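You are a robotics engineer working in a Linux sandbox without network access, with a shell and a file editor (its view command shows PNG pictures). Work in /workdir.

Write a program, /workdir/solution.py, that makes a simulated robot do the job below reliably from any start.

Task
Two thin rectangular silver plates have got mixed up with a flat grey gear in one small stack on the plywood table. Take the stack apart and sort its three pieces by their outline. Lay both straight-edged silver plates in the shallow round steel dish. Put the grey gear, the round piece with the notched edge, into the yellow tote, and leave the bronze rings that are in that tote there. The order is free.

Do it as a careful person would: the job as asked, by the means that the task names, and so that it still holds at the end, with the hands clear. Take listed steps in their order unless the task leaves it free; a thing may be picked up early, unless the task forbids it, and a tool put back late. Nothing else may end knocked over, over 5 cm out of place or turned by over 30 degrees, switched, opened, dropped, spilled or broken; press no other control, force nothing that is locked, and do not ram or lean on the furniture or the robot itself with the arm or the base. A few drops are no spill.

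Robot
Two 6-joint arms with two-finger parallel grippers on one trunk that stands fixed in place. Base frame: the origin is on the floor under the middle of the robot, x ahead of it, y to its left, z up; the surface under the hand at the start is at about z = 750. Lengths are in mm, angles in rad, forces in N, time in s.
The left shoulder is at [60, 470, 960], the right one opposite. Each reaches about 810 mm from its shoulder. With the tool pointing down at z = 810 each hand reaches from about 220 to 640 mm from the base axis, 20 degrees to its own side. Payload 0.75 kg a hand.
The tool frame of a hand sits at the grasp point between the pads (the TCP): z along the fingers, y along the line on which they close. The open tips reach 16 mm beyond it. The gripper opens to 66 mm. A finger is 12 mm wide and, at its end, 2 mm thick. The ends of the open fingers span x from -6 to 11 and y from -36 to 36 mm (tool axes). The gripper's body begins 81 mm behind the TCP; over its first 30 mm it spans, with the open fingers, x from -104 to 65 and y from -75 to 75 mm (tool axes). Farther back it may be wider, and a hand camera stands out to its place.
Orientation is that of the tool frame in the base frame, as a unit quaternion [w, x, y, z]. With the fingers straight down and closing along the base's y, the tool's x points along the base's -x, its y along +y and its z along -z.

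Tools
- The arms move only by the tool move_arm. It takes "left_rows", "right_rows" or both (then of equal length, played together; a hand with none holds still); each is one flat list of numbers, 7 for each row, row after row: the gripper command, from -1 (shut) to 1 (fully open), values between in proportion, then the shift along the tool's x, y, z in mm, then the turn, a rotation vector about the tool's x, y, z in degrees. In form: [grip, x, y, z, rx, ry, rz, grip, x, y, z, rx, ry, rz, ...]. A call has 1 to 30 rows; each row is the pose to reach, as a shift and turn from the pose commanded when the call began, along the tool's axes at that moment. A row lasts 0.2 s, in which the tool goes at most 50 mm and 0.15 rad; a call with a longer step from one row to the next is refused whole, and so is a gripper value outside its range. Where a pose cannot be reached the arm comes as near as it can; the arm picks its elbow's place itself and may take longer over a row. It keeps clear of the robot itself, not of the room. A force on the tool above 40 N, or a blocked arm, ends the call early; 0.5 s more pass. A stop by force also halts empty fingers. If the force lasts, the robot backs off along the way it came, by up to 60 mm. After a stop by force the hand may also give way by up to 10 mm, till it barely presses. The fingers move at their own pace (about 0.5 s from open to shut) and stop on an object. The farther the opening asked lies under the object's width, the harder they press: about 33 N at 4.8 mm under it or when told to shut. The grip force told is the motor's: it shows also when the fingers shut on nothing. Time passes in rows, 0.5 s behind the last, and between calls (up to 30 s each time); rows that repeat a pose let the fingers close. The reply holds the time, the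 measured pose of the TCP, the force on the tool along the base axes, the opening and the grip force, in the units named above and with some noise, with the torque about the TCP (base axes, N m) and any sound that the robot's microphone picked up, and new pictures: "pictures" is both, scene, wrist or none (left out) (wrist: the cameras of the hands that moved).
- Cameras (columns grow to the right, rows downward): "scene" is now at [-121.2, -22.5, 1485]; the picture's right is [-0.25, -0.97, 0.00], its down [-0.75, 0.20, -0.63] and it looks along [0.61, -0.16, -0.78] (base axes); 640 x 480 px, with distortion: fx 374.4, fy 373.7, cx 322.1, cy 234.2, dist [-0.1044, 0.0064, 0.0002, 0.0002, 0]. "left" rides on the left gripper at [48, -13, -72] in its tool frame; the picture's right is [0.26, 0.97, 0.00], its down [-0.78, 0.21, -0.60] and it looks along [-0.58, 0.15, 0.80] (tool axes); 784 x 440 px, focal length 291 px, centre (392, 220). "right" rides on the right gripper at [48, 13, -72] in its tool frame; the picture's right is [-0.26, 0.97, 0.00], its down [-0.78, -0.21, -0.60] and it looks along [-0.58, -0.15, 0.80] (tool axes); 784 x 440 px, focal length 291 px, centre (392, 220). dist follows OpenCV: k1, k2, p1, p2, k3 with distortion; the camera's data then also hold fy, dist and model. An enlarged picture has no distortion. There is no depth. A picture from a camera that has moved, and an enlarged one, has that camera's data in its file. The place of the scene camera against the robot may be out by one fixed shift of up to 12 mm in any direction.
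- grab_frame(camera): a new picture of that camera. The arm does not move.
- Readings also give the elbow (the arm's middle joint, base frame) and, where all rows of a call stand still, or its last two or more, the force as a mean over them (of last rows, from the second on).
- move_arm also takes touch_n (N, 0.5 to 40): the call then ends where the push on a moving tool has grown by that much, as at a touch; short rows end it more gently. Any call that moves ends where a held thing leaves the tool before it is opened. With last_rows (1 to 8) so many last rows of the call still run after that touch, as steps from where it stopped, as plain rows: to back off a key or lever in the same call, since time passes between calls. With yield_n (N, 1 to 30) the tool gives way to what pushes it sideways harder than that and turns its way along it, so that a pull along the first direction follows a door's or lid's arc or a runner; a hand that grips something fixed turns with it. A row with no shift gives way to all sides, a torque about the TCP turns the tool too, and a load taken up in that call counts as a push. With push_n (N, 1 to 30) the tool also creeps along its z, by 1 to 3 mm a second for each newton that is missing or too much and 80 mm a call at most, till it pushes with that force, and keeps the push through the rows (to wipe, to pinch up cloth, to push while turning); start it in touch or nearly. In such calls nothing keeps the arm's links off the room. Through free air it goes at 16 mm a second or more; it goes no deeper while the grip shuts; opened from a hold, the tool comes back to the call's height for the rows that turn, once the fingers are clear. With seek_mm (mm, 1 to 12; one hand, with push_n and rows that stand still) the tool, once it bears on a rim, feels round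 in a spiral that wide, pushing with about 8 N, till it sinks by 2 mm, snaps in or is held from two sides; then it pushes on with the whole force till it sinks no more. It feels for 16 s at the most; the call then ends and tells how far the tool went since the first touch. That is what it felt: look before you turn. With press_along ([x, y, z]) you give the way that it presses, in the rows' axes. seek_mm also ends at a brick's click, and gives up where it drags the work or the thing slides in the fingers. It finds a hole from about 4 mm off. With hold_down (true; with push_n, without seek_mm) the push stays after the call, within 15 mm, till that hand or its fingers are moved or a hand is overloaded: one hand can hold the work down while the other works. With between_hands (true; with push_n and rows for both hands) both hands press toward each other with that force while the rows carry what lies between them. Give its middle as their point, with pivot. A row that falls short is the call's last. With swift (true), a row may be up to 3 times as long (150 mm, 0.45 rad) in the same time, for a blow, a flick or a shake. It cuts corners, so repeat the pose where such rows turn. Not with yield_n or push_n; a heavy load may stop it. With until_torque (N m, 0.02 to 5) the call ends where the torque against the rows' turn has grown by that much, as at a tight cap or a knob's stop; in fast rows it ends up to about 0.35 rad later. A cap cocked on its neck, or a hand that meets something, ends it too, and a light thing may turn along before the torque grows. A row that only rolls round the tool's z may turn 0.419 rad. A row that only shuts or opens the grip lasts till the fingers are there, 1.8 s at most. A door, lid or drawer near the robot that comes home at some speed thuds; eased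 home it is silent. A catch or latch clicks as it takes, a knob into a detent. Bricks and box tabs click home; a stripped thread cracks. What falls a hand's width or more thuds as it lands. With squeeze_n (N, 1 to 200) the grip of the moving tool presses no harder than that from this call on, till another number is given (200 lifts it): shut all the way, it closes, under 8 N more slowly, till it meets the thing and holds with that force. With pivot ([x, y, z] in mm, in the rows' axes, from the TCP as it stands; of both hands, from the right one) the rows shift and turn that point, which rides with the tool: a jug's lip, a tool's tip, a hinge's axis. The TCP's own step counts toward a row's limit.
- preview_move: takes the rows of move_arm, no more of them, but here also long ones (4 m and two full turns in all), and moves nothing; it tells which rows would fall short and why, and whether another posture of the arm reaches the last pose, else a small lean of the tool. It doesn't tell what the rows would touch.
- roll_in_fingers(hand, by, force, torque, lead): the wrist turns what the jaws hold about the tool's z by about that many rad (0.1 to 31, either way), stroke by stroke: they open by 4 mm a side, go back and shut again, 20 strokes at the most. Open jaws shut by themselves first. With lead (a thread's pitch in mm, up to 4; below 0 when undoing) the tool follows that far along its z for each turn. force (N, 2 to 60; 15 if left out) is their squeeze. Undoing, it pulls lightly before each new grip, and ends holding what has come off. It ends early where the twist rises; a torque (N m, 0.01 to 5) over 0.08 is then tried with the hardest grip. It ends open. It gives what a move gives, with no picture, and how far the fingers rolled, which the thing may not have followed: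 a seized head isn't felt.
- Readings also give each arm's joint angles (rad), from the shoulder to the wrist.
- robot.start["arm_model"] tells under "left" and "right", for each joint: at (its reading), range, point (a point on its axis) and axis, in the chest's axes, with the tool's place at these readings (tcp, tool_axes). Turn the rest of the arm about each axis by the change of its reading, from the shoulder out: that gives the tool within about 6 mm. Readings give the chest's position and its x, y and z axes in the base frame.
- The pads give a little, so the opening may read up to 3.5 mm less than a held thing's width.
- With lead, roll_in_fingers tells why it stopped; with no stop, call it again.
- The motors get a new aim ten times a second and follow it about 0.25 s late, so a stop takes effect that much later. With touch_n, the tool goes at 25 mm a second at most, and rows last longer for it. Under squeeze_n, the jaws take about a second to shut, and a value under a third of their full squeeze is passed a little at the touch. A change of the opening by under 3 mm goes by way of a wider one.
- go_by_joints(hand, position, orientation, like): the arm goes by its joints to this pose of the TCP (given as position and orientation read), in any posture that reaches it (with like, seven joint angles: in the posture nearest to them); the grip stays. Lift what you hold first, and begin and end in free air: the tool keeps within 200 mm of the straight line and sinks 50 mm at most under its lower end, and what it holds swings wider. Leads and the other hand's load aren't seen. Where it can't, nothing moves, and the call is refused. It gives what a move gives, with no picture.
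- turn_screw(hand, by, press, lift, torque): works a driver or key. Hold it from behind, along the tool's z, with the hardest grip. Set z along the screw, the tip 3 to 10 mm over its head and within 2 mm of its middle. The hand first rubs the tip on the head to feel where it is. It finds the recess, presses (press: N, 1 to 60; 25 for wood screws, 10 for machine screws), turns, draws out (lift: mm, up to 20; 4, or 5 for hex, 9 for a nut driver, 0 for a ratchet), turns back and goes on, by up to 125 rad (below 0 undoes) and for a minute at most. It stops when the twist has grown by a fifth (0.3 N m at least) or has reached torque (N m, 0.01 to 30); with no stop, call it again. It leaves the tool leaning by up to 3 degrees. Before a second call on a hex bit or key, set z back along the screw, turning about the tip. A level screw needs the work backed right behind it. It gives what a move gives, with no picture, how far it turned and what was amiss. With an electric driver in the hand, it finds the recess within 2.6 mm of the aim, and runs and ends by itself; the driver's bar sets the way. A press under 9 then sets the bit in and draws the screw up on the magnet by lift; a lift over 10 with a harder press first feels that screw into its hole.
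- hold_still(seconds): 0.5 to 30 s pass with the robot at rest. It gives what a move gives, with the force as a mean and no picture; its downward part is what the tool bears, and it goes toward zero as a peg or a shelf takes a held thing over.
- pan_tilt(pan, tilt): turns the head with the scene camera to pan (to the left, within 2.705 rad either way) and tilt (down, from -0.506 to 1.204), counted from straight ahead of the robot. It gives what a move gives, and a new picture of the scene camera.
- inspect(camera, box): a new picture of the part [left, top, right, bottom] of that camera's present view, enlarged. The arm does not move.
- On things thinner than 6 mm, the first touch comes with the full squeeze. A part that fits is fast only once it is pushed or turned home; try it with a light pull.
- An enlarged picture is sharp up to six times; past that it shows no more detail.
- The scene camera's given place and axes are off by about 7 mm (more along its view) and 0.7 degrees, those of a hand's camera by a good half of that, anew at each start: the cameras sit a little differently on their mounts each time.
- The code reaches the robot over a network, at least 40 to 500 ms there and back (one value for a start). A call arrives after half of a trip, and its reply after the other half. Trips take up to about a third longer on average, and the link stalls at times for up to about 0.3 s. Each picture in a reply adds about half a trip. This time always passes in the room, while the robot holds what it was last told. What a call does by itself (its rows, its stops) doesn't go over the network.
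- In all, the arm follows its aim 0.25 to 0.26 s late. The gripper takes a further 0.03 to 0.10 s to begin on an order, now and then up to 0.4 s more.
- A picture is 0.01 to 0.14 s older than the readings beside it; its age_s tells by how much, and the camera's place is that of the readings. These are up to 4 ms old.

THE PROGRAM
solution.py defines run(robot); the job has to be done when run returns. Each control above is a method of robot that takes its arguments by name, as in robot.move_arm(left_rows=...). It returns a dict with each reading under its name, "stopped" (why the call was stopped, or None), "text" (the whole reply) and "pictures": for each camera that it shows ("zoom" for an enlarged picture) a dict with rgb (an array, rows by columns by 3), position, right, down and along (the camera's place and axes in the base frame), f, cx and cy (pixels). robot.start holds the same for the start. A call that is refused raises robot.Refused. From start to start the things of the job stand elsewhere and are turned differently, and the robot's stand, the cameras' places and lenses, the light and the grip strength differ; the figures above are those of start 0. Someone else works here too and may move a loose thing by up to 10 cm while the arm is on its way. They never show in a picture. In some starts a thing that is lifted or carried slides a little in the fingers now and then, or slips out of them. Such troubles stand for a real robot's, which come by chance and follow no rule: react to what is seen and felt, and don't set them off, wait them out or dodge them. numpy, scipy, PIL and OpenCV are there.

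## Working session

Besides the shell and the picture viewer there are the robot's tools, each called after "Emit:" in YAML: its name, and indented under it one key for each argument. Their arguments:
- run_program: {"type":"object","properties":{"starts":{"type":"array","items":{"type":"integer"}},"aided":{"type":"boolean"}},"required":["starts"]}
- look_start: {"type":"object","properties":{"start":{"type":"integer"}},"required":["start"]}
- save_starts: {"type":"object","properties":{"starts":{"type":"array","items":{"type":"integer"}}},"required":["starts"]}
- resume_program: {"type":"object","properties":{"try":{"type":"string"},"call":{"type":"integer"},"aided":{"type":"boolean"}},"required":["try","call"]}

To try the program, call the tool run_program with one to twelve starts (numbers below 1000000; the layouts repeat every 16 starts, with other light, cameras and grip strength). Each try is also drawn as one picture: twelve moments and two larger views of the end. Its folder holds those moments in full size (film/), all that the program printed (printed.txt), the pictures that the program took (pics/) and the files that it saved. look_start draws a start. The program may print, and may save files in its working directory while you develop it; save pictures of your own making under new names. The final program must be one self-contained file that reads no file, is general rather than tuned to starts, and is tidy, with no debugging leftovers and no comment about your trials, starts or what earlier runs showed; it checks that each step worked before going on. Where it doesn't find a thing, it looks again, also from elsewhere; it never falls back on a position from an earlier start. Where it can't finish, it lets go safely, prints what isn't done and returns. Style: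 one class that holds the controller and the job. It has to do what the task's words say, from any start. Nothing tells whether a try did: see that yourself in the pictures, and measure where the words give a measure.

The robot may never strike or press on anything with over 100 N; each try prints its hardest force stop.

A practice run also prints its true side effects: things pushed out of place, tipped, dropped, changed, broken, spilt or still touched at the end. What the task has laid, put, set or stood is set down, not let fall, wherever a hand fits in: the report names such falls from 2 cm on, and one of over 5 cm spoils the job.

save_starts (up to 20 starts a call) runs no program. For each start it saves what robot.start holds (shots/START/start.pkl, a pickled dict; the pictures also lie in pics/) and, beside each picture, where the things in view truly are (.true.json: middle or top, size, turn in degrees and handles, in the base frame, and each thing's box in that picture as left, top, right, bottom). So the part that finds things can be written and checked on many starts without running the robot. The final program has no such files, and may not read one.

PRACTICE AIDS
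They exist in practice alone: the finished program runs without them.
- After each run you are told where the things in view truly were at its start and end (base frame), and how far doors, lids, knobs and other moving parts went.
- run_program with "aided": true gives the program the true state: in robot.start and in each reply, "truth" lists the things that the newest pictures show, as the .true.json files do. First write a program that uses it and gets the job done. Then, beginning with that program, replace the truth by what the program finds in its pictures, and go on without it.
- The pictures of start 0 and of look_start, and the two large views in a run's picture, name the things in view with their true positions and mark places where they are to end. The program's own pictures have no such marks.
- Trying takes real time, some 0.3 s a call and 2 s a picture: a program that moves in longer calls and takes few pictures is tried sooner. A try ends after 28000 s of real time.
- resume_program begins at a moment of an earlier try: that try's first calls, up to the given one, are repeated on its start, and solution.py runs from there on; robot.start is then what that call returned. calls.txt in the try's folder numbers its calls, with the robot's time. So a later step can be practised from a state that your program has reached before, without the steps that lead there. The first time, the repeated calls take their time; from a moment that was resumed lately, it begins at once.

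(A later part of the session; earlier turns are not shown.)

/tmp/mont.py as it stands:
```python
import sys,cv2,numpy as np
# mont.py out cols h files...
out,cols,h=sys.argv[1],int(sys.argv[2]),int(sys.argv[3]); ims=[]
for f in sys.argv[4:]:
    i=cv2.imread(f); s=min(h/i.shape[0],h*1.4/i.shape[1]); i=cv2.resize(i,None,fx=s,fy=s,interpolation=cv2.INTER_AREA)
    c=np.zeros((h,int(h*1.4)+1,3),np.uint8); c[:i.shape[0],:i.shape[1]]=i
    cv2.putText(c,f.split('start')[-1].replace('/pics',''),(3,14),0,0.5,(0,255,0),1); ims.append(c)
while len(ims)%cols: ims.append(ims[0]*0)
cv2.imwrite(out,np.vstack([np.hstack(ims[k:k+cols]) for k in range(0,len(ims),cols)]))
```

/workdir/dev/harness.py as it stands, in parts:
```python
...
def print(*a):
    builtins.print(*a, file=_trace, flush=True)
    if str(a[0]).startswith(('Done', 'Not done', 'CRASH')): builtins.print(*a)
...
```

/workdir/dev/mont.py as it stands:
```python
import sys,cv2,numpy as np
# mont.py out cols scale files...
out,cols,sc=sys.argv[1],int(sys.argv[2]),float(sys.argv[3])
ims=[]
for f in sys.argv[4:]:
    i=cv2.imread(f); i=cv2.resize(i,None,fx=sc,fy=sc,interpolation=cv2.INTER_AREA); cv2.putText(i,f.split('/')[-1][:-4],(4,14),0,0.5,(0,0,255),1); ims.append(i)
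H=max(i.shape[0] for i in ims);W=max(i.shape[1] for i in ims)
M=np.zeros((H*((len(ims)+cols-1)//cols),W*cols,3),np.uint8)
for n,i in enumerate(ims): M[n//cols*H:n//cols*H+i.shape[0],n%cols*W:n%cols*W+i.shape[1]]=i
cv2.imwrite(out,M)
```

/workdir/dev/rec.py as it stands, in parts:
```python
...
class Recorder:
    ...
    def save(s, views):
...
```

```bash
cd /workdir; cat src/d_job.py
```

```text
# ---- the controller and the job

class Sorter:
    """Looks at the table, carries the uppermost stray piece to its container, and looks again."""

    def __init__(self, robot):
        self.robot = robot
        self.state = dict(robot.start)
        self.arms = [self.describe(hand) for hand in HANDS]
        self.head = None
        self.wood = {}
        self.things = []
        self.bare_spots = np.zeros((0, 3))
        self.origin = np.zeros(3)
        self.held = None
        self.laid = {kind: [] for kind in COUNTS}
        self.fallen = {}
        self.failures = []

    def describe(self, hand):
        """An arm's geometry, and first guesses of what is learnt about it on the way."""
        model, picture = self.state["arm_model"][hand], self.state["pictures"][hand]
        chest = np.array(self.state["chest position"])
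        arm = SimpleNamespace(
            name=hand, at=np.array(model["at"])[JOINTS], point=np.array(model["point"])[JOINTS] + chest,
            axis=unit(np.array(model["axis"])[JOINTS]), tcp=np.array(model["tcp"]) + chest,
            tool=turn(turn_of(np.array(model["tool_axes"]).T)), command=None, grip=1.0, parked=False,
            lag=np.array([[-3.5, 4, 0, -4, -8, -4], [2.5, 45, 22, 4, 8, 4]]) / 1000,
            droop=np.eye(3), offset=np.zeros(3), mount_shift=np.zeros(3), calibrated=False)
        position, axes = self.read_pose(arm)
        arm.shoulder = arm.point[1]
        arm.eye = (picture["position"] - position) @ axes
        arm.sight = np.array([picture[k] for k in ("right", "down", "along")]) @ axes
        return arm

    # ---- readings

    def read_pose(self, arm):
        w, x, y, z = self.state[arm.name + "_orientation"]
        return np.array(self.state[arm.name + "_position"], float), Rotation.from_quat([x, y, z, w]).as_matrix()

    def joints(self):
        angles = np.array(self.state[self.arm.name + "_joint angles"])[JOINTS]
        return inverse(self.arm, *self.read_pose(self.arm), angles)

    def opening(self):
        return self.state[self.arm.name + "_opening"]

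    def tilt(self, tip):
        """The turn from the hand's read to its true orientation; it swings round with the arm."""
        swing = spin(heading(self.arm, tip))
        return swing @ self.arm.droop @ swing.T

    def pose(self):
        """The point between the fingertips, and the hand's true axes."""
        position, axes = self.read_pose(self.arm)
        tip = position + axes @ TIP
        return tip, self.tilt(tip) @ axes

    def load(self):
        """The held piece where it is now."""
        tip, axes = self.pose()
        own = axes @ pitched(self.held.pitch).T
        return thing(self.held.kind, tip + axes @ self.held.offset, np.arctan2(-own[0, 1], own[1, 1]), own[:, 2])

    # ---- motion

    def note(self, reply):
        """Takes in a reply, and raises if the call was cut short or the held piece is gone."""
        self.state.update(reply)
        trouble = reply["stopped"]
        if self.held and self.opening() < WIDTHS[self.held.kind][0] - 8:
            trouble = f"the {self.held.kind} slipped out of the fingers"
            self.fallen[self.held.kind], self.held = self.load().top - self.origin, None
        if trouble:
            self.break_off(trouble)

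    def break_off(self, trouble):
        """Ends the present step after a call that left the commanded pose unknown."""
        self.arm.command = None
        if not self.held:
            self.aim_jaws(self.opening() + 6)
        raise RuntimeError(trouble)

    def play(self, steps):
        """Plays rows, each a shift and a turn in tool axes."""
        rows = [float(v) for shift, swing in steps for v in (self.arm.grip, *shift, *np.degrees(swing))]
        self.note(self.robot.move_arm(**{self.arm.name + "_rows": rows}, pictures="none"))

    def send(self, poses):
        """Commands the TCP through these poses."""
        steps, (p0, a0) = [], self.arm.command
        for p, a in poses:
            w = turn_of(a0.T @ a)
            n = int(max(np.linalg.norm(p - p0) / 45, np.linalg.norm(w) / 0.14)) + 1
            steps += [(p0 + (p - p0) * i / n, a0 @ turn(w * i / n)) for i in range(1, n + 1)]
            p0, a0 = p, a
        for first in range(0, len(steps), 30):
            batch, (p0, a0) = steps[first:first + 30], self.arm.command
            self.play([((p - p0) @ a0, turn_of(a0.T @ a)) for p, a in batch])
            if "out of reach" in self.state["text"]:
                self.break_off("the arm fell short of a pose")
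            self.arm.command = batch[-1]

    def regain(self):
        """At the start and after a stop: lifts the hand clear and gives it a pose that it is known to aim at."""
        tip, axes = self.pose()
        if tip[2] < HOVER:
            way = (within_reach(self.arm, np.r_[tip[:2], HOVER], axes) - tip) @ axes
            self.play([(way * share, np.zeros(3)) for share in np.linspace(0.1, 1, 10)])
        position, axes = self.read_pose(self.arm)
        position, quaternion = position + 10 * UP, np.roll(Rotation.from_matrix(axes).as_quat(), 1)
        self.note(self.robot.go_by_joints(hand=self.arm.name, position=position.tolist(),
                                          orientation=quaternion.tolist(),
                                          like=self.state[self.arm.name + "_joint angles"]))
        self.arm.command = position, axes

    def move(self, tip, axes, speed=25.0, learn=True):
        """Takes the fingertips along a straight line, leading each joint by its friction."""
        arm = self.arm
        if arm.command is None:
            self.regain()
        arm.parked = False
        axes = self.tilt(tip).T @ axes
        p0, a0 = self.read_pose(arm)
        tip0 = p0 + a0 @ TIP
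        twist = yaw_of(arm, tip, axes) - yaw_of(arm, tip0, a0)
        swing = turn_of(axes @ (spin(twist) @ a0).T)
        q0 = q = self.joints()
        aim = inverse(arm, *arm.command, q)
        way, poses = np.zeros(6), []
        n = int(max(np.linalg.norm(tip - tip0) / speed, (abs(twist) + np.linalg.norm(swing)) / 0.08)) + 3
        for u in (1 - np.cos(np.pi * np.arange(1, n + 1) / n)) / 2:
            a = turn(swing * u) @ spin(twist * u) @ a0
            goal = inverse(arm, tip0 + u * (tip - tip0) - a @ TIP, a, q)
            moving = np.abs(goal - q) > 0.001
            way, q = np.where(moving, np.sign(goal - q), way), np.where(moving, goal, q)
            wanted = np.where(way == 0, aim, goal - np.where(way > 0, *arm.lag))
            sudden = not poses and np.abs(wanted - aim - (goal - q0)).max() > 0.012
            poses += [forward(arm, aim + (wanted - aim) * k)[:2] for k in ((0.5, 0.8, 1) if sudden else (1,))]
            aim = wanted
        self.send(poses + poses[-1:])
        if learn:
            q = self.joints()
            news = np.clip(q - aim - np.where(way > 0, *arm.lag), -0.012, 0.012) * (way * (q - q0) > 0.003)
            arm.lag += news * np.where(way > 0, [[0.7], [0.3]], [[0.3], [0.7]])

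    def rise(self, z, speed=10.0):
        if self.arm.command is None:
            self.regain()
        tip, axes = self.pose()
        if tip[2] < z - 3:
            self.move(within_reach(self.arm, np.r_[tip[:2], z], axes), axes, speed)

    def feel_down(self, lowest):
        """Lowers the fingertips in small steps; tells whether something bore them above the lowest height."""
        z = self.pose()[0][2]
        while z > lowest:
            position, axes = self.arm.command
            self.send([(position - UP * step, axes) for step in (1.2, 2.4)])
            before, z = z, self.pose()[0][2]
            if before - z < 0.6:
                return True
        return False

    def aim_jaws(self, opening):
        self.arm.grip = float(np.clip(2 * opening / OPEN - 1, -1, 1))

    def jaws(self, opening, rows=3):
        self.aim_jaws(opening)
        self.send([self.arm.command] * rows)

    def take_up(self, arm):
        """Makes this the working arm: parks the other and shifts what is known to where this one finds it."""
        if arm is not self.arm:
            self.park()
        self.arm = arm
        self.shift_things(arm.offset - self.origin)

    def park(self):
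        """Takes the empty hand out of the scene camera's view."""
        if not self.arm.parked:
            self.rise(HOVER + 10)
            self.aim_jaws(OPEN)
            self.move(self.arm.shoulder * [1, 0.9, 1] + [190, 0, 75], DOWN, 35)
            self.arm.parked = True

    # ---- cameras

    def picture(self, camera, box=None):
        if box is None:
            picture = self.robot.grab_frame(camera=camera)["pictures"][camera]
        else:
            picture = self.robot.inspect(camera=camera, box=[int(v) for v in box])["pictures"]["zoom"]
        view = view_of(picture)
        if camera in HANDS:
            axes = turn(turn_of(view["axes"].T @ self.arm.sight))
            tip = view["eye"] + axes @ (TIP - self.arm.eye)
            view.update(self.hand_camera(tip, self.tilt(tip) @ axes))
        self.wood[camera] = add_colours(view, self.wood.get(camera))["wood"]
        return view

    def hand_camera(self, tip, axes):
        return dict(eye=tip + axes @ (self.arm.eye + self.arm.mount_shift - TIP), axes=self.arm.sight @ axes.T)

    def close_up(self, camera, middle, half):
        """A picture enlarged to a square round a point."""
        view = self.head
        if camera in HANDS:
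            view = {**view_of(self.robot.start["pictures"][camera]), **self.hand_camera(*self.pose())}
        pixels = project(view, middle + CORNERS * 2 * half)
        size = np.array(view["rgb"].shape[1::-1])
        low = np.clip(pixels.min(0), 0, size - 80)
        return self.picture(camera, [*low, *np.clip(pixels.max(0), low + 80, size)])

    def calibrate(self):
        """Finds the hand camera's true place from where it sees the open fingertips."""
        view = self.picture(self.arm.name, [225, 80, 560, 268])
        shift = fit_mount({**view, "eye": self.arm.eye, "axes": self.arm.sight}, self.opening())
        if shift is not None:
            self.arm.mount_shift, self.arm.calibrated = shift, True

    def level(self, pieces):
        """Corrects the hand's tilt, and the pieces just measured with it, by one of them that lies flat."""
        tip, _ = self.pose()
        flat = [piece for piece in pieces if min(piece.up[2], (piece.up @ self.tilt(tip))[2]) > np.cos(0.125)]
        if flat:
            best = max(flat, key=lambda piece: piece.score + (piece.kind == "plate"))
            fix, swing = turn(np.cross(best.up, UP)), spin(heading(self.arm, tip))
            self.arm.droop = swing.T @ fix @ swing @ self.arm.droop
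            for piece in pieces:
                piece.top, piece.up = tip + fix @ (piece.top - tip), fix @ piece.up
                piece.up = UP if piece.up[2] > np.cos(0.07) else piece.up

    # ---- what lies where

    def known(self, *kinds):
        return [item for item in self.things if item.kind in kinds]

    def within(self, container):
        return [item for item in self.known("ring", *COUNTS) if holds(container, item)]

    def home(self, kind):
        return self.known(HOMES[kind])[0]

    def at_home(self, kind):
        return [piece for piece in sure(self.known(kind)) if holds(self.home(kind), piece)]

    def missing(self, kind):
        """How many pieces have not been seen in their container; after a fall only those laid there count."""
        there = max(len(self.at_home(kind)), len(sure(self.laid[kind])))
        return max(COUNTS[kind] - (min(there, len(self.laid[kind])) if kind in self.fallen else there), 0)

    def strays(self):
        """Pieces outside their container, and such as fell into it and are yet to be laid down properly."""
        pieces = []
        for kind, laid in self.laid.items():
            inside = self.at_home(kind)
            if len(inside) < COUNTS[kind] or self.missing(kind):
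                pieces += [piece for piece in self.known(kind) if not holds(self.home(kind), piece)]
            if self.missing(kind) and kind in self.fallen and len(inside) > len(laid):
                places = np.reshape([piece.top for piece in laid], (-1, 3)) + self.home(kind).top
                pieces.append(max(inside, key=lambda piece: apart(places, piece.top).sum()))
        return pieces

    def failures_at(self, piece):
        """The hand's poses at which picking up a piece at this place has failed."""
        return [(tip + self.origin, axes) for place, tip, axes in self.failures
                if apart(place + self.origin, piece.top) < 24]

    def candidates(self):
        return [piece for piece in self.strays() if len(self.failures_at(piece)) < TRIES]

    def ground(self, point):
        """The height of the table, or of a container's floor, at a point."""
        return max([TABLE] + [floor_of(item) for item in self.known(*HOLLOWS) if outside(item, point) < 0])

    def shift_things(self, shift):
        """Shifts the map; the deck is part of the robot and stays."""
        self.origin = self.origin + shift
        for item in self.things:
            item.top = item.top + shift * (item.kind != "deck")

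    def forget(self, items):
        self.things = [item for item in self.things if not any(item is gone for gone in items)]

    def remember(self, items):
        """Newly seen things replace what was known of their kind, or not recognised, at their places."""
        self.forget([old for old in self.things for new in items
                     if apart(old.top, new.top) < {new.kind: 24, "other": 36}.get(old.kind, 0)])
        self.things += items

    def scene_pieces(self, view, middle, half):
        """Pieces near middle; the scene camera is too far off to tell their height or tilt."""
        return [thing(piece.kind, at_height(view, piece.top, middle[2]), piece.yaw, score=piece.score)
                for piece in find_pieces(view, [middle], half)]

    def hand_pieces(self, middle, half, expected=()):
        """Pieces near middle as the hand camera measures them.

        One that has fallen may rest on a rim, and one in the deck's shadow is as dark as the fingers.
        """
        rims = [np.r_[middle[:2], container.top[2] + 8] for container in self.known(*HOLLOWS)
                if self.fallen and abs(outside(container, middle)) < half + 20]
        view = self.close_up(self.arm.name, middle, half + 45)
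        view["hidden"] &= not near_deck(middle)
        return find_pieces(view, [middle, *rims], half + 10 * len(rims), expected)

    def overview(self):
        """A picture of the table and the two containers in it; the head turns till both are found."""
        for pan in (0.0, 0.3, -0.3):
            reply = self.robot.pan_tilt(pan=pan, tilt=0.9)
            self.note(reply)
            self.head = view_of(reply["pictures"]["scene"])
            view = self.close_up("scene", np.array([540.0, 0.0, TABLE]), 340)
            guesses = [thing(kind, [450, 0, TABLE + SHAPES[kind][3]]) for kind in HOLLOWS]
< truncated lines 320-458 >
...      def is_neighbour(piece):
            nearer = min(apart(piece.top, other.top) for other in guesses) - 15
            return any(apart(piece.top, other.top) < nearer for other in self.known(piece.kind))

        pieces = [piece for piece in self.hand_pieces(guess.top, half, [guess]) if apart(error(piece), 0) < half + 10]
        matches = [piece for piece in pieces if not is_neighbour(piece)]
        if not matches:
            raise RuntimeError(f"the {guess.kind} is not where it was")
        self.level(pieces)
        piece = min(matches, key=lambda piece: apart(error(piece), 0) + 30 * (piece.kind != guess.kind))
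        self.forget(guesses)
        if first and piece.kind == guess.kind and apart(self.origin + error(piece), 0) < 45:
            self.shift_things(error(piece))
            self.arm.offset = self.origin
        elif piece.kind == guess.kind and apart(error(piece), 0) < 12:
            self.shift_things(error(piece) * [1, 1, 0])
        self.remember(pieces)
        for _ in pieces:
            above = [other for other in pieces if lies_on(other, piece) and margin(other) > min(margin(piece), 0)]
            piece = max(above, key=margin, default=piece)
        return piece

    def approach(self, piece):
        """Brings the open fingers to just over the piece, measuring it anew on the way down.

        Returns the piece and the grasp, which is None if the piece has to be drawn away from a wall first.
        """
        stage = 0
        for look in range(10):
            if look == 0:
                self.take_up(min(self.arms, key=lambda arm: self.plan_grasp(arm, piece).cost))
                grasp = self.plan_grasp(self.arm, piece)
            along = grasp.axes[:, 2]
            standoff = ((HOVER - grasp.tip[2]) / -along[2], 43, 20)[stage]
            self.aim_jaws(grasp.opening if stage else OPEN)
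            self.move(within_reach(self.arm, grasp.tip - standoff * along, grasp.axes), grasp.axes, 8 if look else 30)
            if not self.arm.calibrated and stage == 0:
                self.calibrate()
            piece = self.sight_piece(piece, look == 0)
            if stage == 0:
                self.track_neighbours(piece)
            grasp = self.plan_grasp(self.arm, piece)
            if self.ground(piece.top) == TABLE and grasp.room < (6 if self.failures_at(piece) else 0):
                return piece, None
            if grasp.cost >= IMPOSSIBLE:
                raise RuntimeError(f"the fingers have no room at the {piece.kind}")
            tip, axes = self.pose()
            aside = np.linalg.norm(np.cross(tip - grasp.tip, grasp.axes[:, 2]))
            askew = np.linalg.norm(turn_of(axes.T @ grasp.axes))
            if aside < 2 + 0.25 * standoff and askew < 0.2:
                stage += 1
            elif aside < 20 and askew < 0.35 and stage == 2:
                stage = 1
            else:
                stage = 0
                self.rise(HOVER - 5)
            if stage == 3:
                return piece, grasp
        raise RuntimeError(f"the hand does not settle over the {piece.kind}")

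    def track_neighbours(self, piece):
        near = [container for container in self.known(*HOLLOWS) if outside(container, piece.top) < 70]
        view = self.picture(self.arm.name) if near else None
        self.forget([piece])
        for container in near:
            self.track(view, container, 40)
        self.remember([piece])

    def slide_clear(self, piece):
        """Draws a piece away from what crowds it, under the shut fingertips."""
        arm, others, ways = self.arm, [item for item in self.things if item is not piece], circle(24)
        gaps = [outside(item, piece.top + SLIDE * ways) - 20 * (item.kind in WALLS) for item in others]
        way = ways[np.min(gaps, 0).argmax()]
        shift, yaw, lean, away = combinations([0, 8], np.arange(12) * np.pi / 6, *[np.radians([0, 10, 20, 30])] * 2)
        spots = piece.top + np.outer(shift, way)
        axes = turns(np.outer(away, np.cross(UP, way))) @ leaning(arm, spots, lean) @ turns(np.outer(yaw, UP)) @ DOWN
        fingers = spots[:, None] + gripper_points([0]) @ axes.transpose(0, 2, 1)
        cost = (np.maximum(strain(arm, spots, axes), strain(arm, spots + SLIDE * way, axes)) + 0.1 * shift
                + crowding(others, fingers, 3) + (lean ** 2 + away ** 2) / 0.3 ** 2)
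        if cost.min() >= IMPOSSIBLE:
            raise RuntimeError(f"the fingers have no room at the {piece.kind}")
        spot, axes = spots[cost.argmin()], axes[cost.argmin()]
        self.rise(HOVER - 5)
        self.aim_jaws(0)
        self.move(within_reach(arm, spot - (HOVER - spot[2]) * axes[:, 2], axes), axes)
        self.move(spot - 4 * axes[:, 2], axes, 6, learn=False)
        if not self.feel_down(spot[2] - 10) or self.pose()[0][2] > spot[2] + 8:
            raise RuntimeError(f"the fingertips did not come to rest on the {piece.kind}")
        self.move(self.pose()[0] + SLIDE * way - 9 * UP, axes, 4, learn=False)

    def pick(self, piece):
        """Grips the piece, or makes room for gripping it next time."""
        piece, grasp = self.approach(piece)
        if grasp is None:
            return self.slide_clear(piece)
        self.move(grasp.tip, grasp.axes, 5, learn=False)
        short = self.pose()[0][2] - grasp.tip[2]
        if short > max(grasp.depth - 2, 4):
            raise RuntimeError(f"a finger came down on something at the {piece.kind}")
        if short > 2:
            position, axes = self.arm.command
            self.send([(position + UP * (short - 1.5), axes)] * 2)
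        self.jaws(0, 6)
        low, high = WIDTHS[piece.kind]
        if not low < self.opening() < high:
            self.jaws(grasp.opening)
            raise RuntimeError(f"the fingers did not close on the {piece.kind}")
        tip, axes = self.pose()
        self.held = SimpleNamespace(kind=piece.kind, pitch=grasp.pitch, offset=(piece.top - tip) @ axes * [1, 0, 1])
        self.forget([piece])
        self.failures = [failure for failure in self.failures if apart(failure[0] + self.origin, piece.top) > 45]
        place = piece.top - self.home(piece.kind).top
        self.laid[piece.kind] = [other for other in self.laid[piece.kind] if apart(other.top, place) > 12]

    # ---- placing

    def measure_load(self):
        """Measures how the piece sits in the fingers."""
        guess = self.load()
        view = self.close_up(self.arm.name, guess.top, 55)
        fit = fit_plate(view, guess, 4) if guess.kind == "plate" else fit_gear(view, guess)
        tip, axes = self.pose()
        if fit and fit.score > 0.35:
            offset, normal = (fit.top - tip) @ axes, fit.up @ axes
            if abs(offset[1]) < 3 and abs(normal[1]) < 0.2:
                self.held.offset, self.held.pitch = offset, np.arctan2(-normal[0], -normal[2])

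    def plan_placing(self, container):
        """The best pose at which the held piece touches down in the container, or on the table if that is None."""
        arm, held, now = self.arm, self.held, self.load()
        height, body = SHAPES[held.kind][3], body_points(held.kind)
        if container:
            spots = level_grid([*container.top[:2], floor_of(container)], 78, 3).reshape(-1, 3)
            spots = spots[outside(container, spots) < (-28 if container.kind == "tote" else -44)]
            mates = [item for item in self.within(container) if item.kind == "plate"]
            first_yaw = mates[0].yaw if mates else container.yaw if container.kind == "tote" else now.yaw
        else:
            spots, first_yaw = self.bare_spots + self.origin, 0.0
        index, yaw = combinations(np.arange(len(spots)), first_yaw + np.arange(24) * np.pi / 12)
        tops, frames = spots[index] + UP * height, turns(np.outer(yaw, UP))
        near = [item for item in self.things if outside(item, spots).min() < 150]
        cost = crowding(near, tops[:, None] + body @ frames.transpose(0, 2, 1), 10)
        change = apart(tops, now.top) / 20 + 4 * np.abs(wrap(yaw - now.yaw))
        cost += np.minimum(change, 2 + change / 10)
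        if not container:
            cost += np.abs(np.max([apart(tops, other.shoulder) for other in self.arms], 0) - 560) / 10
        elif held.kind == "plate" and not mates:
            cost += 0.5 * np.maximum(22 - np.abs(np.sum((tops - container.top) * frames[..., 1], -1)), 0)
        promise = cost + (lean_needed(arm, tops) / 0.25) ** 2 + (wrap(yaw - heading(arm, tops)) / 1.6) ** 2
        best, lean, share = combinations(np.argsort(promise)[:500], np.radians([0, 6, 12, 18, 24, 30]), [1, 0.5, 0])
        axes = leaning(arm, tops[best], lean) @ frames[best] @ pitched(held.pitch * share)
        tips = tops[best] - axes @ held.offset
        load = tips[:, None] + (held.offset + body @ pitched(held.pitch)) @ axes.transpose(0, 2, 1)
        fingers = tips[:, None] + gripper_points([self.opening() + 5]) @ axes.transpose(0, 2, 1)
        lift = (spots[0, 2] - np.minimum(load[..., 2].min(1), fingers[..., 2].min(1)))[:, None] * UP
        cost = (cost[best] + strain(arm, tips + lift, axes) + crowding(near, fingers + lift[:, None], 3)
                + (lift[:, 2] / 6) ** 2 + (lean / 0.3) ** 2 + 0.5 * (1 - share))
        k = cost.argmin()
        return SimpleNamespace(cost=cost[k], tip=tips[k] + lift[k], axes=axes[k], floor=spots[0, 2],
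                               room=clearance(near, np.vstack([load[k], fingers[k]]) + lift[k]))

    def carry_to(self, plan, back=0.0):
        """Carries the piece to over a planned pose, or to so far short of it, just above what stands in the way."""
        tip, axes = self.pose()
        goal = plan.tip + back * unit(plan.axes[:, 0] * [1, 1, 0])
        path = np.linspace(tip, goal, 20)
        ridge = max([TABLE + 25] + [item.top[2] for item in self.things
                                    if item.kind != "deck" and outside(item, path).min() < 75])
        hang = max(plan.tip[2] - plan.floor, tip[2] - hull_of(self.load())[:, 2].min())
        z = ridge + hang + 16 + 0.5 * back
        self.rise(z, 6)
        self.move(within_reach(self.arm, np.r_[goal[:2], z], plan.axes), plan.axes, 18)

    def reach_container(self, container):
        """Brings the piece over its place in the container; returns the plan for it, or None if there is none."""
        unseen = 0
        for _ in range(7):
            plan = self.plan_placing(container)
            if plan.cost >= IMPOSSIBLE or unseen > 2:
                break
            self.carry_to(plan, 50.0 * unseen)
            self.measure_load()
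            off = self.look_into(container)
            unseen = unseen + 1 if off is None else 0
            plan = self.plan_placing(container)
            tip, axes = self.pose()
            if not unseen and apart(tip, plan.tip) < 8 and np.linalg.norm(turn_of(axes.T @ plan.axes)) < 0.15:
                return plan
        return None

    def set_down(self, plan):
        for height in (3,) if plan.room > 1 else (9, 3):
            self.move(plan.tip + UP * height, plan.axes, 5, learn=False)
            if self.pose()[0][2] > plan.tip[2] + height + 2:
                break
        if not self.feel_down(plan.tip[2] - 15):
            raise RuntimeError(f"nothing bears the {self.held.kind}")
        piece, self.held = self.load(), None
        self.jaws(self.opening() + 8)
        tip, axes = self.pose()
        self.move(tip - 12 * axes[:, 2], axes, 4, learn=False)
        self.rise(HOVER + 10)
        self.jaws(OPEN)
        return piece

    def put_on_table(self):
        """Sets the held piece down on a bare spot where either hand can take it again."""
        plan = self.plan_placing(None)
        self.carry_to(plan)
        self.set_down(plan)

    def deliver(self):
        container = self.home(self.held.kind)
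        self.rise(self.pose()[0][2] + 30, 5)
        self.measure_load()
        plan = self.reach_container(container)
        if plan is None:
            return self.put_on_table()
        self.move(plan.tip + 22 * UP, plan.axes, 6)
        off = self.look_into(container)
        plan = self.plan_placing(container)
        if off is None or off > 25 or plan.cost >= IMPOSSIBLE:
            raise RuntimeError(f"the {container.kind} is not where it was")
        piece = self.set_down(plan)
        shown = any(fit.kind == piece.kind and apart(fit.top, piece.top) < 20
                    for fit in self.hand_pieces(piece.top, 20, [thing(piece.kind, piece.top, piece.yaw)]))
        self.laid[piece.kind].append(thing(piece.kind, piece.top - container.top, score=float(shown)))

    # ---- the job

    def next_piece(self):
        """A piece that fell into its container, else the stray one that lies most freely; None if there is none."""
        self.survey()
        lost = [kind for kind in COUNTS if self.missing(kind)]
        if lost and not self.candidates():
            self.search(lost)
        return max(self.candidates(), default=None, key=lambda piece: (
            holds(self.home(piece.kind), piece), margin(piece) - 0.1 * len(self.failures_at(piece))))

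    def sort_one(self):
        """Takes one piece a step nearer to its place; tells whether there was any to take."""
        if not self.held:
            piece = self.next_piece()
            if piece is None:
                return False
            if holds(self.home(piece.kind), piece):
                print(f"The {piece.kind} fell into the {HOMES[piece.kind]}; it is taken up to be laid down properly.")
            place = piece.top - self.origin
            try:
                self.pick(piece)
            finally:
                if not self.held:
                    tip, axes = self.pose()
                    self.failures.append((place, tip - self.origin, axes))
        if self.held:
            self.deliver()
        return True

    def let_go(self):
        """Sets down what is still held and takes the hand away; tells whether that worked."""
        if self.held:
            self.put_on_table()
        self.park()
        return True

    def attempt(self, step):
        """Runs a step and returns its result, or None if it ran into trouble."""
        try:
            return step()
        except (RuntimeError, ValueError, self.robot.Refused) as trouble:
            print(f"Trying again: {trouble}")
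            return None

    def sort(self):
        for _ in range(ROUNDS):
            if self.attempt(self.sort_one) is False:
                break
        clear = any(self.attempt(self.let_go) for _ in range(TRIES))
        undone = [] if clear else ["the hand is not clear"]
        for kind in COUNTS:
            count = max(self.missing(kind), sum(piece.kind == kind for piece in self.strays()))
            if count:
                undone.append(f"{count} {kind} not seen laid in the {HOMES[kind]}")
        print("Not done: " + "; ".join(undone) if undone else "Done: all three pieces are sorted.")


def run(robot):
    Sorter(robot).sort()
```

```bash
cd /workdir; P=runs/042_start213/pics; python3 /tmp/mont.py m0.png 4 330 $P/006_scene.png $P/007_zoom.png $P/016_zoom.png $P/018_zoom.png $P/021_zoom.png $P/026_zoom.png $P/036_scene.png $P/037_zoom.png; ls runs/042_start213/film; ls *.png /tmp/m0.png 2>/dev/null
```

```text
00_0s.png
01_21s.png
02_47s.png
03_67s.png
04_96s.png
05_117s.png
06_162s.png
07_209s.png
08_259s.png
09_317s.png
10_379s.png
11_447s.png
m0.png
m1.png
```

```bash
cd /workdir; sed -n 312,462p src/d_job.py
```

```text
    def overview(self):
        """A picture of the table and the two containers in it; the head turns till both are found."""
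        for pan in (0.0, 0.3, -0.3):
            reply = self.robot.pan_tilt(pan=pan, tilt=0.9)
            self.note(reply)
            self.head = view_of(reply["pictures"]["scene"])
            view = self.close_up("scene", np.array([540.0, 0.0, TABLE]), 340)
            guesses = [thing(kind, [450, 0, TABLE + SHAPES[kind][3]]) for kind in HOLLOWS]
            found = [fit_container(view, guess, 400) for guess in guesses]
            if all(found):
                for container, guess in zip(found, guesses):
                    container.top = at_height(view, container.top, guess.top[2])
                return view, found
        raise RuntimeError("the dish and the tote are not both in view")

    def survey(self):
        """Parks the arms and maps the table afresh with the scene camera."""
        for arm in self.arms:
            self.take_up(arm)
            self.park()
        view, containers = self.overview()
        deck = thing("deck", [DECK_EDGE - SHAPES["deck"][0], 0, TABLE + SHAPES["deck"][3]])
        self.things, self.origin = [deck, *containers], np.zeros(3)
        grid = level_grid([450, 0, TABLE + 8], 450, 3)
        area, bare = table_area(view, grid)
        for container in containers:
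            middle = np.r_[container.top[:2], floor_of(container) + 8]
            close = self.close_up("scene", middle, SPANS[container.kind] + 35)
            self.remember(sure(self.scene_pieces(close, middle, SPANS[container.kind])))
            self.remember(find_rings(close, container) if container.kind == "tote" else [])
            area &= np.min([outside(container, at_height(view, grid, z)) for z in (TABLE, container.top[2])], 0) > 6
        free = ndi.distance_transform_edt(area & bare) * 3 > 50
        self.bare_spots = grid[::3, ::3][free[::3, ::3]] - 8 * UP
        blobs, count = ndi.label(ndi.binary_opening(area & ~bare, iterations=2))
        for points in (grid[blobs == k + 1] for k in range(count)):
            middle = (points.min(0) + points.max(0)) / 2 + 6 * UP
            half = np.clip(apart(points, middle).max(), 25, 90)
            pieces = self.scene_pieces(self.close_up("scene", middle, half + 40), middle, half)
            self.remember(pieces)
            if not pieces and len(points) > 90:
                self.things.append(thing("other", np.r_[middle[:2], TABLE + SHAPES["other"][3]]))

    def displace(self, container, about, shift, swing):
        for item in [*self.within(container), container]:
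            item.top, item.yaw = about + shift + spin(swing) @ (item.top - about), item.yaw + swing

    def track(self, view, container, half):
        """Finds a container again in the hand camera's view; tells how far it was off, or None if it is not seen."""
        before = container.top
        if container.kind == "dish" or self.pose()[0][2] > container.top[2]:
            found = fit_container(view, container, half)
            if found is None:
                return None
            self.displace(container, before, (found.top - before) * [1, 1, 0], found.yaw - container.yaw)
        if container.kind == "tote":
            self.track_rings(view, container)
        return apart(container.top, before)

    def track_rings(self, view, tote):
        """Refines the tote's place and height by the rings in it, which show even where its walls are out of view."""
        rings, about = self.known("ring"), self.pose()[0]
        fit = fit_rings(view, tote, np.array([ring.top for ring in rings]), about) if len(rings) > 1 else None
        if fit:
            self.displace(tote, about, *fit)
        self.remember([new for new in find_rings(view, tote) if all(apart(new.top, old.top) > 27 for old in rings)])

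    def look_into(self, container):
        """Measures a container and what is in it with the hand camera; returns as track does."""
        view = self.picture(self.arm.name)
        if self.held:
            piece = self.load()
            view = hide(view, piece.top + (hull_of(piece) - piece.top) * 1.1)
        off = self.track(view, container, 130)
        if off is not None:
            middle = np.r_[container.top[:2], floor_of(container) + 8]
            self.remember(sure(find_pieces(view, [middle], SPANS[container.kind])))
        return off

    def lookouts(self, kinds):
        """Places at which to look for lost pieces, each with a turn of the hand; the likeliest come first."""
        falls = [self.fallen[kind] for kind in kinds if kind in self.fallen]
        likely = [(place, 0.0) for place in falls] + [(item.top - self.origin, 0.0) for item in self.known("other")]
        likely += [(item.top - self.origin, yaw) for item in self.known(*HOLLOWS) for yaw in (0.0, 1.4, -1.4)]
        likely += [(np.array([DECK_EDGE + 25, y, TABLE]), 0.0) for y in range(-160, 161, 80)]
        grid = [(np.array([x, y, TABLE]), 0.0) for x in (250, 360, 470, 580) for y in range(-300, 301, 120)]
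        ranks = [weight * apart(falls or [self.head["eye"]], place).min() + 60 * abs(yaw)
                 for group, weight in ((likely, 0.3), (grid, 1.0)) for place, yaw in group]
        return [(likely + grid)[k] for k in np.argsort(ranks)]

    def search(self, kinds):
        """Looks over the table with the hand cameras till a piece of these kinds turns up."""
        for place, yaw in self.lookouts(kinds):
            self.take_up(min(self.arms, key=lambda arm: apart(place, arm.shoulder)))
            arm, middle = self.arm, np.r_[(place + self.origin)[:2], TABLE + 12]
            lean = leaning(arm, middle, min(lean_needed(arm, middle), 0.6))
            axes = lean @ spin(heading(arm, middle) + yaw) @ DOWN
            self.move(within_reach(arm, middle - 135 * axes[:, 2] + 25 * axes[:, 0], axes), axes)
            self.remember([piece for piece in sure(self.hand_pieces(middle, 85)) if piece.kind in kinds])
            if self.candidates() or not any(map(self.missing, kinds)):
                return

    # ---- picking

    def plan_grasp(self, arm, piece):
        """The best way for this arm to grip the piece, with an eye to reaching its container afterwards."""
        if piece.kind == "plate":
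            yaws, backs, openings = [0, np.pi], [25, 12, 0], np.array([52, 45])
        else:
            yaws, backs, openings = np.arange(24) * np.pi / 12, [0], np.array([OPEN, 57, 52])
        yaw, back, size, pitch = combinations(yaws, backs, range(len(openings)), np.radians(np.arange(-30, 36, 5)))
        frames = axes_of(piece) @ turns(np.outer(yaw, UP))
        axes = frames @ pitched(pitch)
        depth = GRIP_DEPTHS[piece.kind] - 5 * np.abs(np.sin(pitch))
        tips = piece.top - back[:, None] * frames[..., 0] - depth[:, None] * frames[..., 2]
        fingers = np.array([gripper_points([opening, WIDTHS[piece.kind][1] - 2]) for opening in openings])
        points = tips[:, None] + fingers[size] @ axes.transpose(0, 2, 1)
        ground, lowest = self.ground(piece.top), hull_of(piece)[:, 2].min()
        ground = lowest if lowest < ground + 6 else ground
        short = np.maximum(ground - 1.5 - points[..., 2].min(1), 0) / piece.up[2]
        tips, points = tips + short[:, None] * piece.up, points + short[:, None, None] * piece.up
        others = [item for item in self.things if item is not piece]
        beyond = np.maximum(lean_needed(arm, self.home(piece.kind).top) - back / HAND_LENGTH - pitch, 0)
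        eyes = tips + axes @ (arm.eye - 3 * TIP)
        cost = (strain(arm, tips, axes) + crowding(others, points, 15) + (pitch / 0.26) ** 2 + 0.1 * short ** 2
                + np.minimum(beyond / 0.15, 5) ** 2 + 0.3 * (openings[0] - openings[size]) + 0.1 * (backs[0] - back)
                + screening(self.known(*HOLLOWS), eyes, piece.top) + mirroring(piece, eyes))
        for failure in self.failures_at(piece):
            cost += 8 * np.exp(-unlike(tips, axes, *failure) / 1.5)
        if arm is self.arm and not arm.parked:
            cost += np.minimum(unlike(tips, axes, *self.pose()), 2 if self.pose()[0][2] > HOVER - 15 else 6)
        k = cost.argmin()
        return SimpleNamespace(cost=cost[k], tip=tips[k], axes=axes[k], opening=openings[size[k]], pitch=pitch[k],
                               depth=depth[k] - short[k], room=clearance(self.known(*WALLS), points[k]))

    def sight_piece(self, guess, first):
        """The uppermost piece at the guess, as the hand camera measures it; a first look also aligns the map.

        A partly hidden piece may have given the scene camera several overlapping guesses; the nearest one counts.
        """
        half = 45 if first else 20
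        guesses = [other for other in self.known(guess.kind) if first and outside(guess, other.top) < 0] or [guess]

        def error(piece):
            places = [at_height(self.head, other.top, piece.top[2]) if first else other.top for other in guesses]
            return piece.top - min(places, key=lambda place: apart(place, piece.top))

        def is_neighbour(piece):
            nearer = min(apart(piece.top, other.top) for other in guesses) - 15
            return any(apart(piece.top, other.top) < nearer for other in self.known(piece.kind))

        pieces = [piece for piece in self.hand_pieces(guess.top, half, [guess]) if apart(error(piece), 0) < half + 10]
```

View /workdir/m0.png

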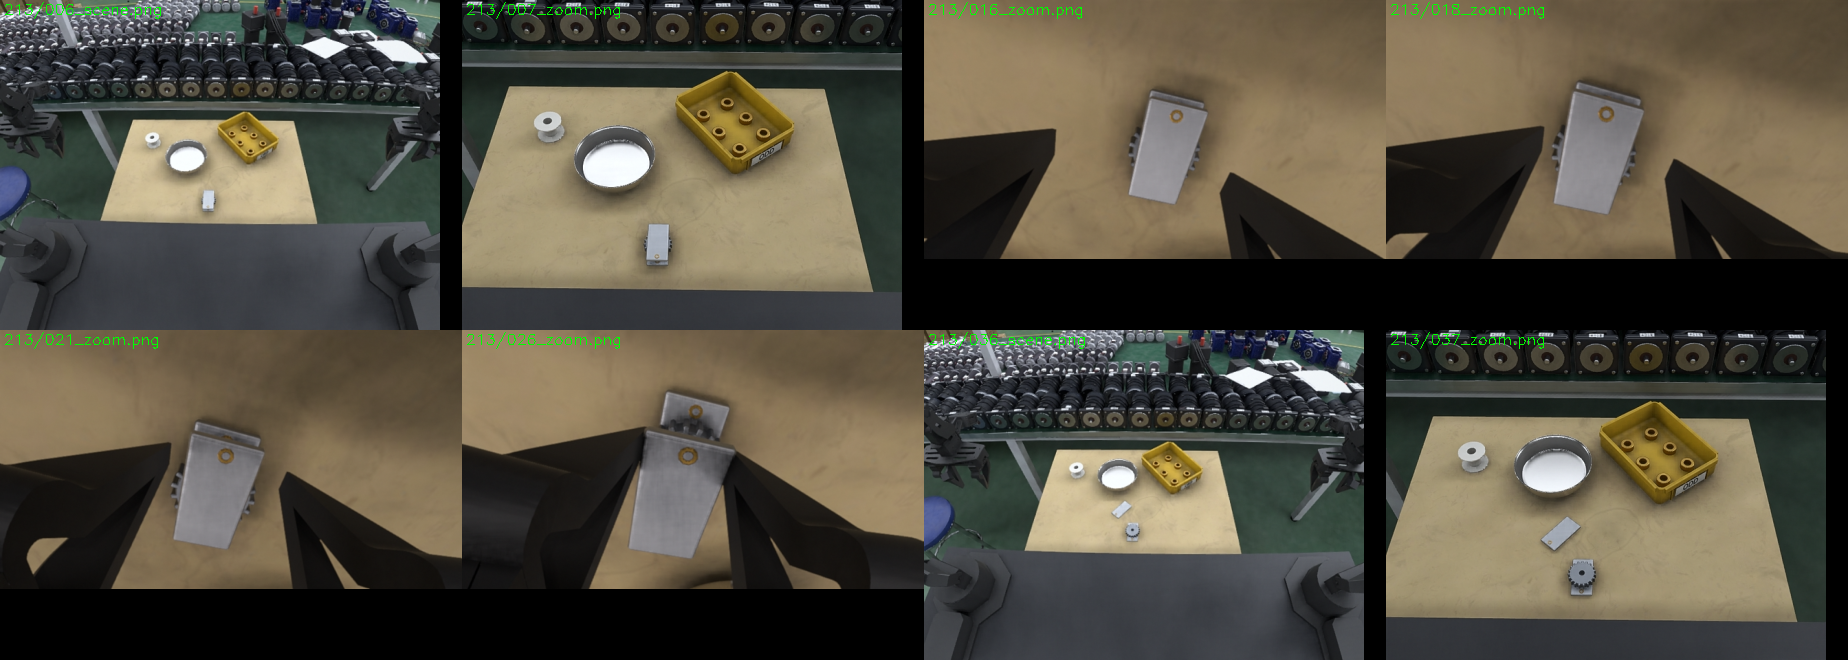

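```bash
cd /workdir; python3 - <<'E'
from PIL import Image
F='runs/042_start213/film/'
ims=[Image.open(F+n).convert('RGB') for n in ('01_21s.png','02_47s.png','04_96s.png')]
print([i.size for i in ims])
w,h=ims[0].size
out=Image.new('RGB',(3*640,520))
for k,i in enumerate(ims):
    c=i.crop((int(w*0.30),int(h*0.27),int(w*0.68),int(h*0.68))).resize((640,520),Image.LANCZOS)
    out.paste(c,(k*640,0))
out.save('m0.png')
E
cat runs/042_start213/pics/026_zoom.json | head -30; ls dev; cat dev/tr.sh
```

```text
[(640, 400), (640, 400), (640, 400)]
{"position": [225.8, 39.7, 878.1], "right": [-0.2585, 0.9654, 0.0355], "down": [0.7801, 0.1869, 0.597], "along": [0.5698, 0.182, -0.8014], "f": 414.1, "cx": 382.7, "cy": 269.1, "age_s": 0.03}arm.py
b3.sh
base.py
build.py
chaos.py
chaos2.py
chaos3.py
collect.py
core.py
exp1.py
exp2.py
g1.py
g2.py
gears.pkl
harness.py
kin.py
lib.py
lsv.py
maps.py
mkgear.py
mont.py
offl.py
rec.py
slips.py
stop.py
t1.py
t10.py
t11.py
t12.py
t13.py
t14.py
t15.py
t16.py
t17.py
t18.py
t19.py
t2.py
t20.py
t3.py
t4.py
t5.py
t6.py
t7.py
t8.py
t9.py
tips.py
tr.sh
views.py
views2.py
views3.py
vis.py
#!/bin/bash
# tr.sh run [from] [to]
grep -av ' move \| jaws \|plan_grasp\|overview\|plan_placing\|regain\|calibrate\|track_n\|feel_down\|measure_load\|hand_pieces' /workdir/runs/$1/trace.txt | sed 's/<dish[^>]*>, <tote[^>]*>, //; s/, <other[^>]*>//g; s/droop.* all/all/; s/  */ /g' | cut -c1-${W:-230} | sed -n "${2:-1},${3:-\$}p"
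```

View /workdir/m0.png

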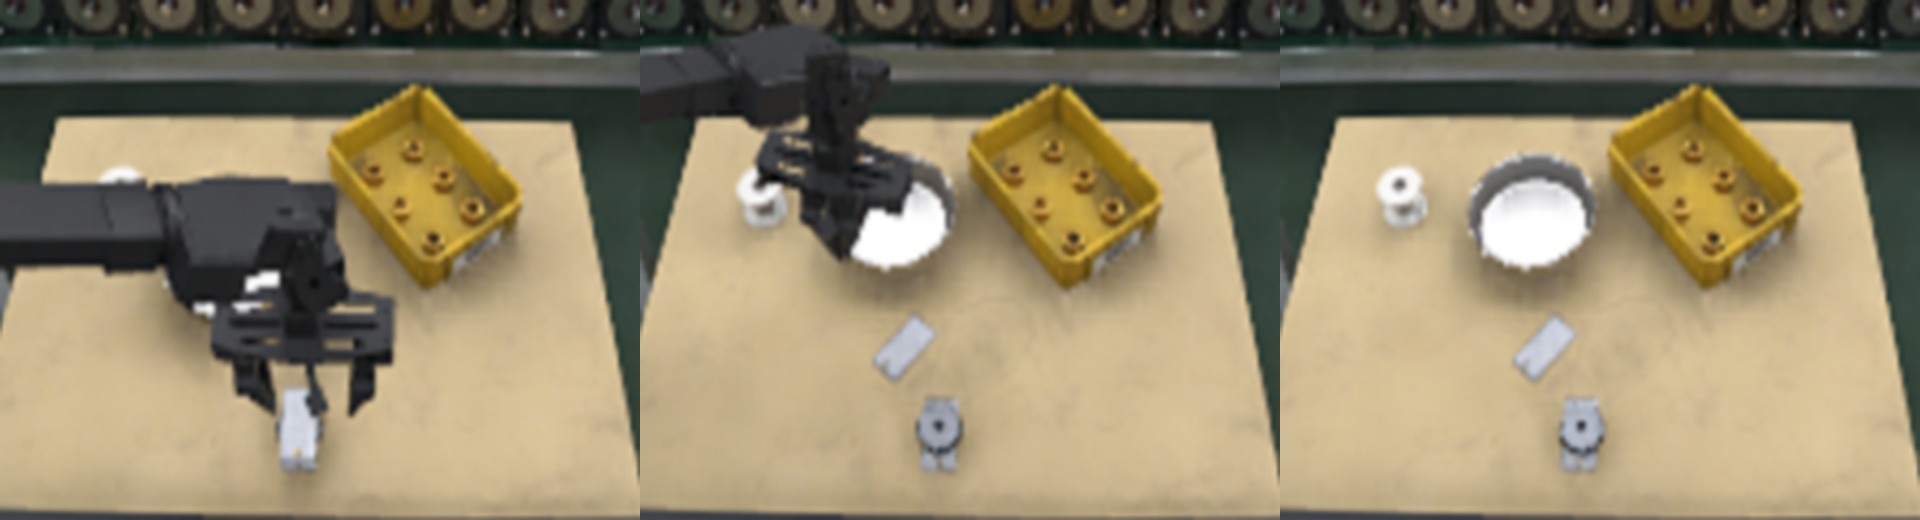

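```bash
cd /workdir; cat > /tmp/probe.py <<'E'
import numpy as np
def run(robot):
    s = robot.start
    print({k: s[k] for k in ("time", "left_position", "left_orientation", "left_opening", "left_contact_force", "stopped") if k in s})
    print(s.get("text", "")[:600])
    r = robot.grab_frame(camera="scene")
    for t in r.get("truth", []):
        print(t)
    r = robot.grab_frame(camera="left")
E
cp /tmp/probe.py solution.py
```

```text
(no output)
```

Emit:
resume_program:
  try: "042_start213"
  call: 22
  aided: true

```text
start 213: the program ran to its end; ended at 42 s after 2 calls; force stops 0; side effects: lot plate is still touched; picture: runs/043_start213/film.png
truly, at the start (base frame, mm): lot plate middle [290.0, 50.0, 769.0], turned 0.0 degrees; steel parts dish middle [460.0, 137.0, 771.0], turned -105.0 degrees; spur gear middle [290.0, 50.0, 761.0], turned 0.0 degrees; odd parts tote middle [566.0, -89.0, 775.0], turned -54.0 degrees; lot plate middle [290.0, 50.0, 752.0], turned 0.0 degrees; bronze bush middle [502.0, -100.0, 760.0], turned -34.0 degrees; bronze bush middle [542.0, -150.0, 760.0], turned -67.0 degrees; bronze bush middle [545.0, -61.0, 760.0], turned -77.0 degrees; bronze bush middle [587.0, -118.0, 760.0], turned -60.0 degrees; bronze bush middle [594.0, -31.0, 760.0], turned -30.0 degrees; bronze bush middle [628.0, -81.0, 760.0], turned -69.0 degrees; coil bobbin middle [550.0, 280.0, 768.0], turned 0.0 degrees
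truly, at the end (base frame, mm): lot plate middle [291.0, 47.0, 819.0], turned 0.0 degrees; steel parts dish middle [460.0, 137.0, 771.0], turned -105.0 degrees; spur gear middle [290.0, 50.0, 761.0], turned 0.0 degrees; odd parts tote middle [566.0, -89.0, 775.0], turned -54.0 degrees; lot plate middle [290.0, 50.0, 752.0], turned 0.0 degrees; bronze bush middle [502.0, -100.0, 760.0], turned -34.0 degrees; bronze bush middle [545.0, -61.0, 760.0], turned -77.0 degrees; bronze bush middle [594.0, -31.0, 760.0], turned -30.0 degrees; bronze bush middle [542.0, -150.0, 760.0], turned -67.0 degrees; bronze bush middle [587.0, -118.0, 760.0], turned -60.0 degrees; coil bobbin middle [550.0, 280.0, 768.0], turned 0.0 degrees; bronze bush middle [628.0, -81.0, 760.0], turned -69.0 degrees
{'time': 40.5, 'left_position': [273.9, 55.3, 823.6], 'left_orientation': [-0.004, -0.001, 1.0, 0.02], 'left_opening': 35.0, 'left_contact_force': [-0.8, 0.0, -9.0], 'stopped': None}
time: 40.5
left_position: [273.9, 55.3, 823.6]
left_orientation: [-0.004, -0.001, 1.0, 0.02]
left_contact_force: [-0.8, 0.0, -9.0]
left_wrist_torque: [-0.33, -0.18, 0.03]
left_opening: 35.0
left_grasp_force: 20.3
left_joint angles: [1.1, 0.59, 0.0, 1.517, -0.01, 1.075, 1.105]
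left_elbow: [159.6, 276.3, 1175.1]
right_position: [245.1, -423.9, 1055.7]
right_orientation: [0.011, 0.001, 1.0, 0.004]
right_contact_force: [3.8, 0.8, -0.9]
right_wrist_torque: [-0.01, -0.08, -0.05]
right_opening: 66.1
right_grasp_force: 0.0
right_joint angles: [0.241, -0.576, 0.0, 2.108, 0.003, 1.587, 0.241]
right_elbo
{'name': 'lot plate', 'centre': [291.0, 47.0, 818.0], 'size': [70.0, 36.0, 5.0], 'yaw': 0.0, 'tilt': 0, 'foot_top_z': [816.0, 821.0]}
{'name': 'steel parts dish', 'centre': [460.0, 137.0, 771.0], 'size': [150.0, 146.0, 42.0], 'yaw': -105.0, 'tilt': 0, 'foot_top_z': [750.0, 792.0]}
{'name': 'spur gear', 'centre': [290.0, 50.0, 761.0], 'size': [48.0, 48.0, 12.0], 'yaw': 0.0, 'tilt': 0, 'foot_top_z': [755.0, 767.0]}
{'name': 'odd parts tote', 'centre': [566.0, -89.0, 775.0], 'size': [150.0, 200.0, 50.0], 'yaw': -54.0, 'tilt': 0, 'foot_top_z': [750.0, 800.0]}
{'name': 'lot plate', 'centre': [290.0, 50.0, 752.0], 'size': [70.0, 36.0, 5.0], 'yaw': 0.0, 'tilt': 0, 'foot_top_z': [750.0, 755.0]}
{'name': 'bronze bush', 'centre': [502.0, -100.0, 760.0], 'size': [28.0, 28.0, 12.0], 'yaw': -34.0, 'tilt': 0, 'foot_top_z': [754.0, 766.0]}
{'name': 'bronze bush', 'centre': [545.0, -61.0, 760.0], 'size': [28.0, 28.0, 12.0], 'yaw': -77.0, 'tilt': 0, 'foot_top_z': [754.0, 766.0]}
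{'name': 'bronze bush', 'centre': [594.0, -31.0, 760.0], 'size': [28.0, 28.0, 12.0], 'yaw': -30.0, 'tilt': 0, 'foot_top_z': [754.0, 766.0]}
{'name': 'bronze bush', 'centre': [542.0, -150.0, 760.0], 'size': [28.0, 28.0, 12.0], 'yaw': -67.0, 'tilt': 0, 'foot_top_z': [754.0, 766.0]}
{'name': 'bronze bush', 'centre': [587.0, -118.0, 760.0], 'size': [28.0, 28.0, 12.0], 'yaw': -60.0, 'tilt': 0, 'foot_top_z': [754.0, 766.0]}
{'name': 'coil bobbin', 'centre': [550.0, 280.0, 768.0], 'size': [54.0, 54.0, 36.0], 'yaw': 0.0, 'tilt': 0, 'foot_top_z': [750.0, 786.0]}
{'name': 'bronze bush', 'centre': [628.0, -81.0, 760.0], 'size': [28.0, 28.0, 12.0], 'yaw': -69.0, 'tilt': 0, 'foot_top_z': [754.0, 766.0]}
```

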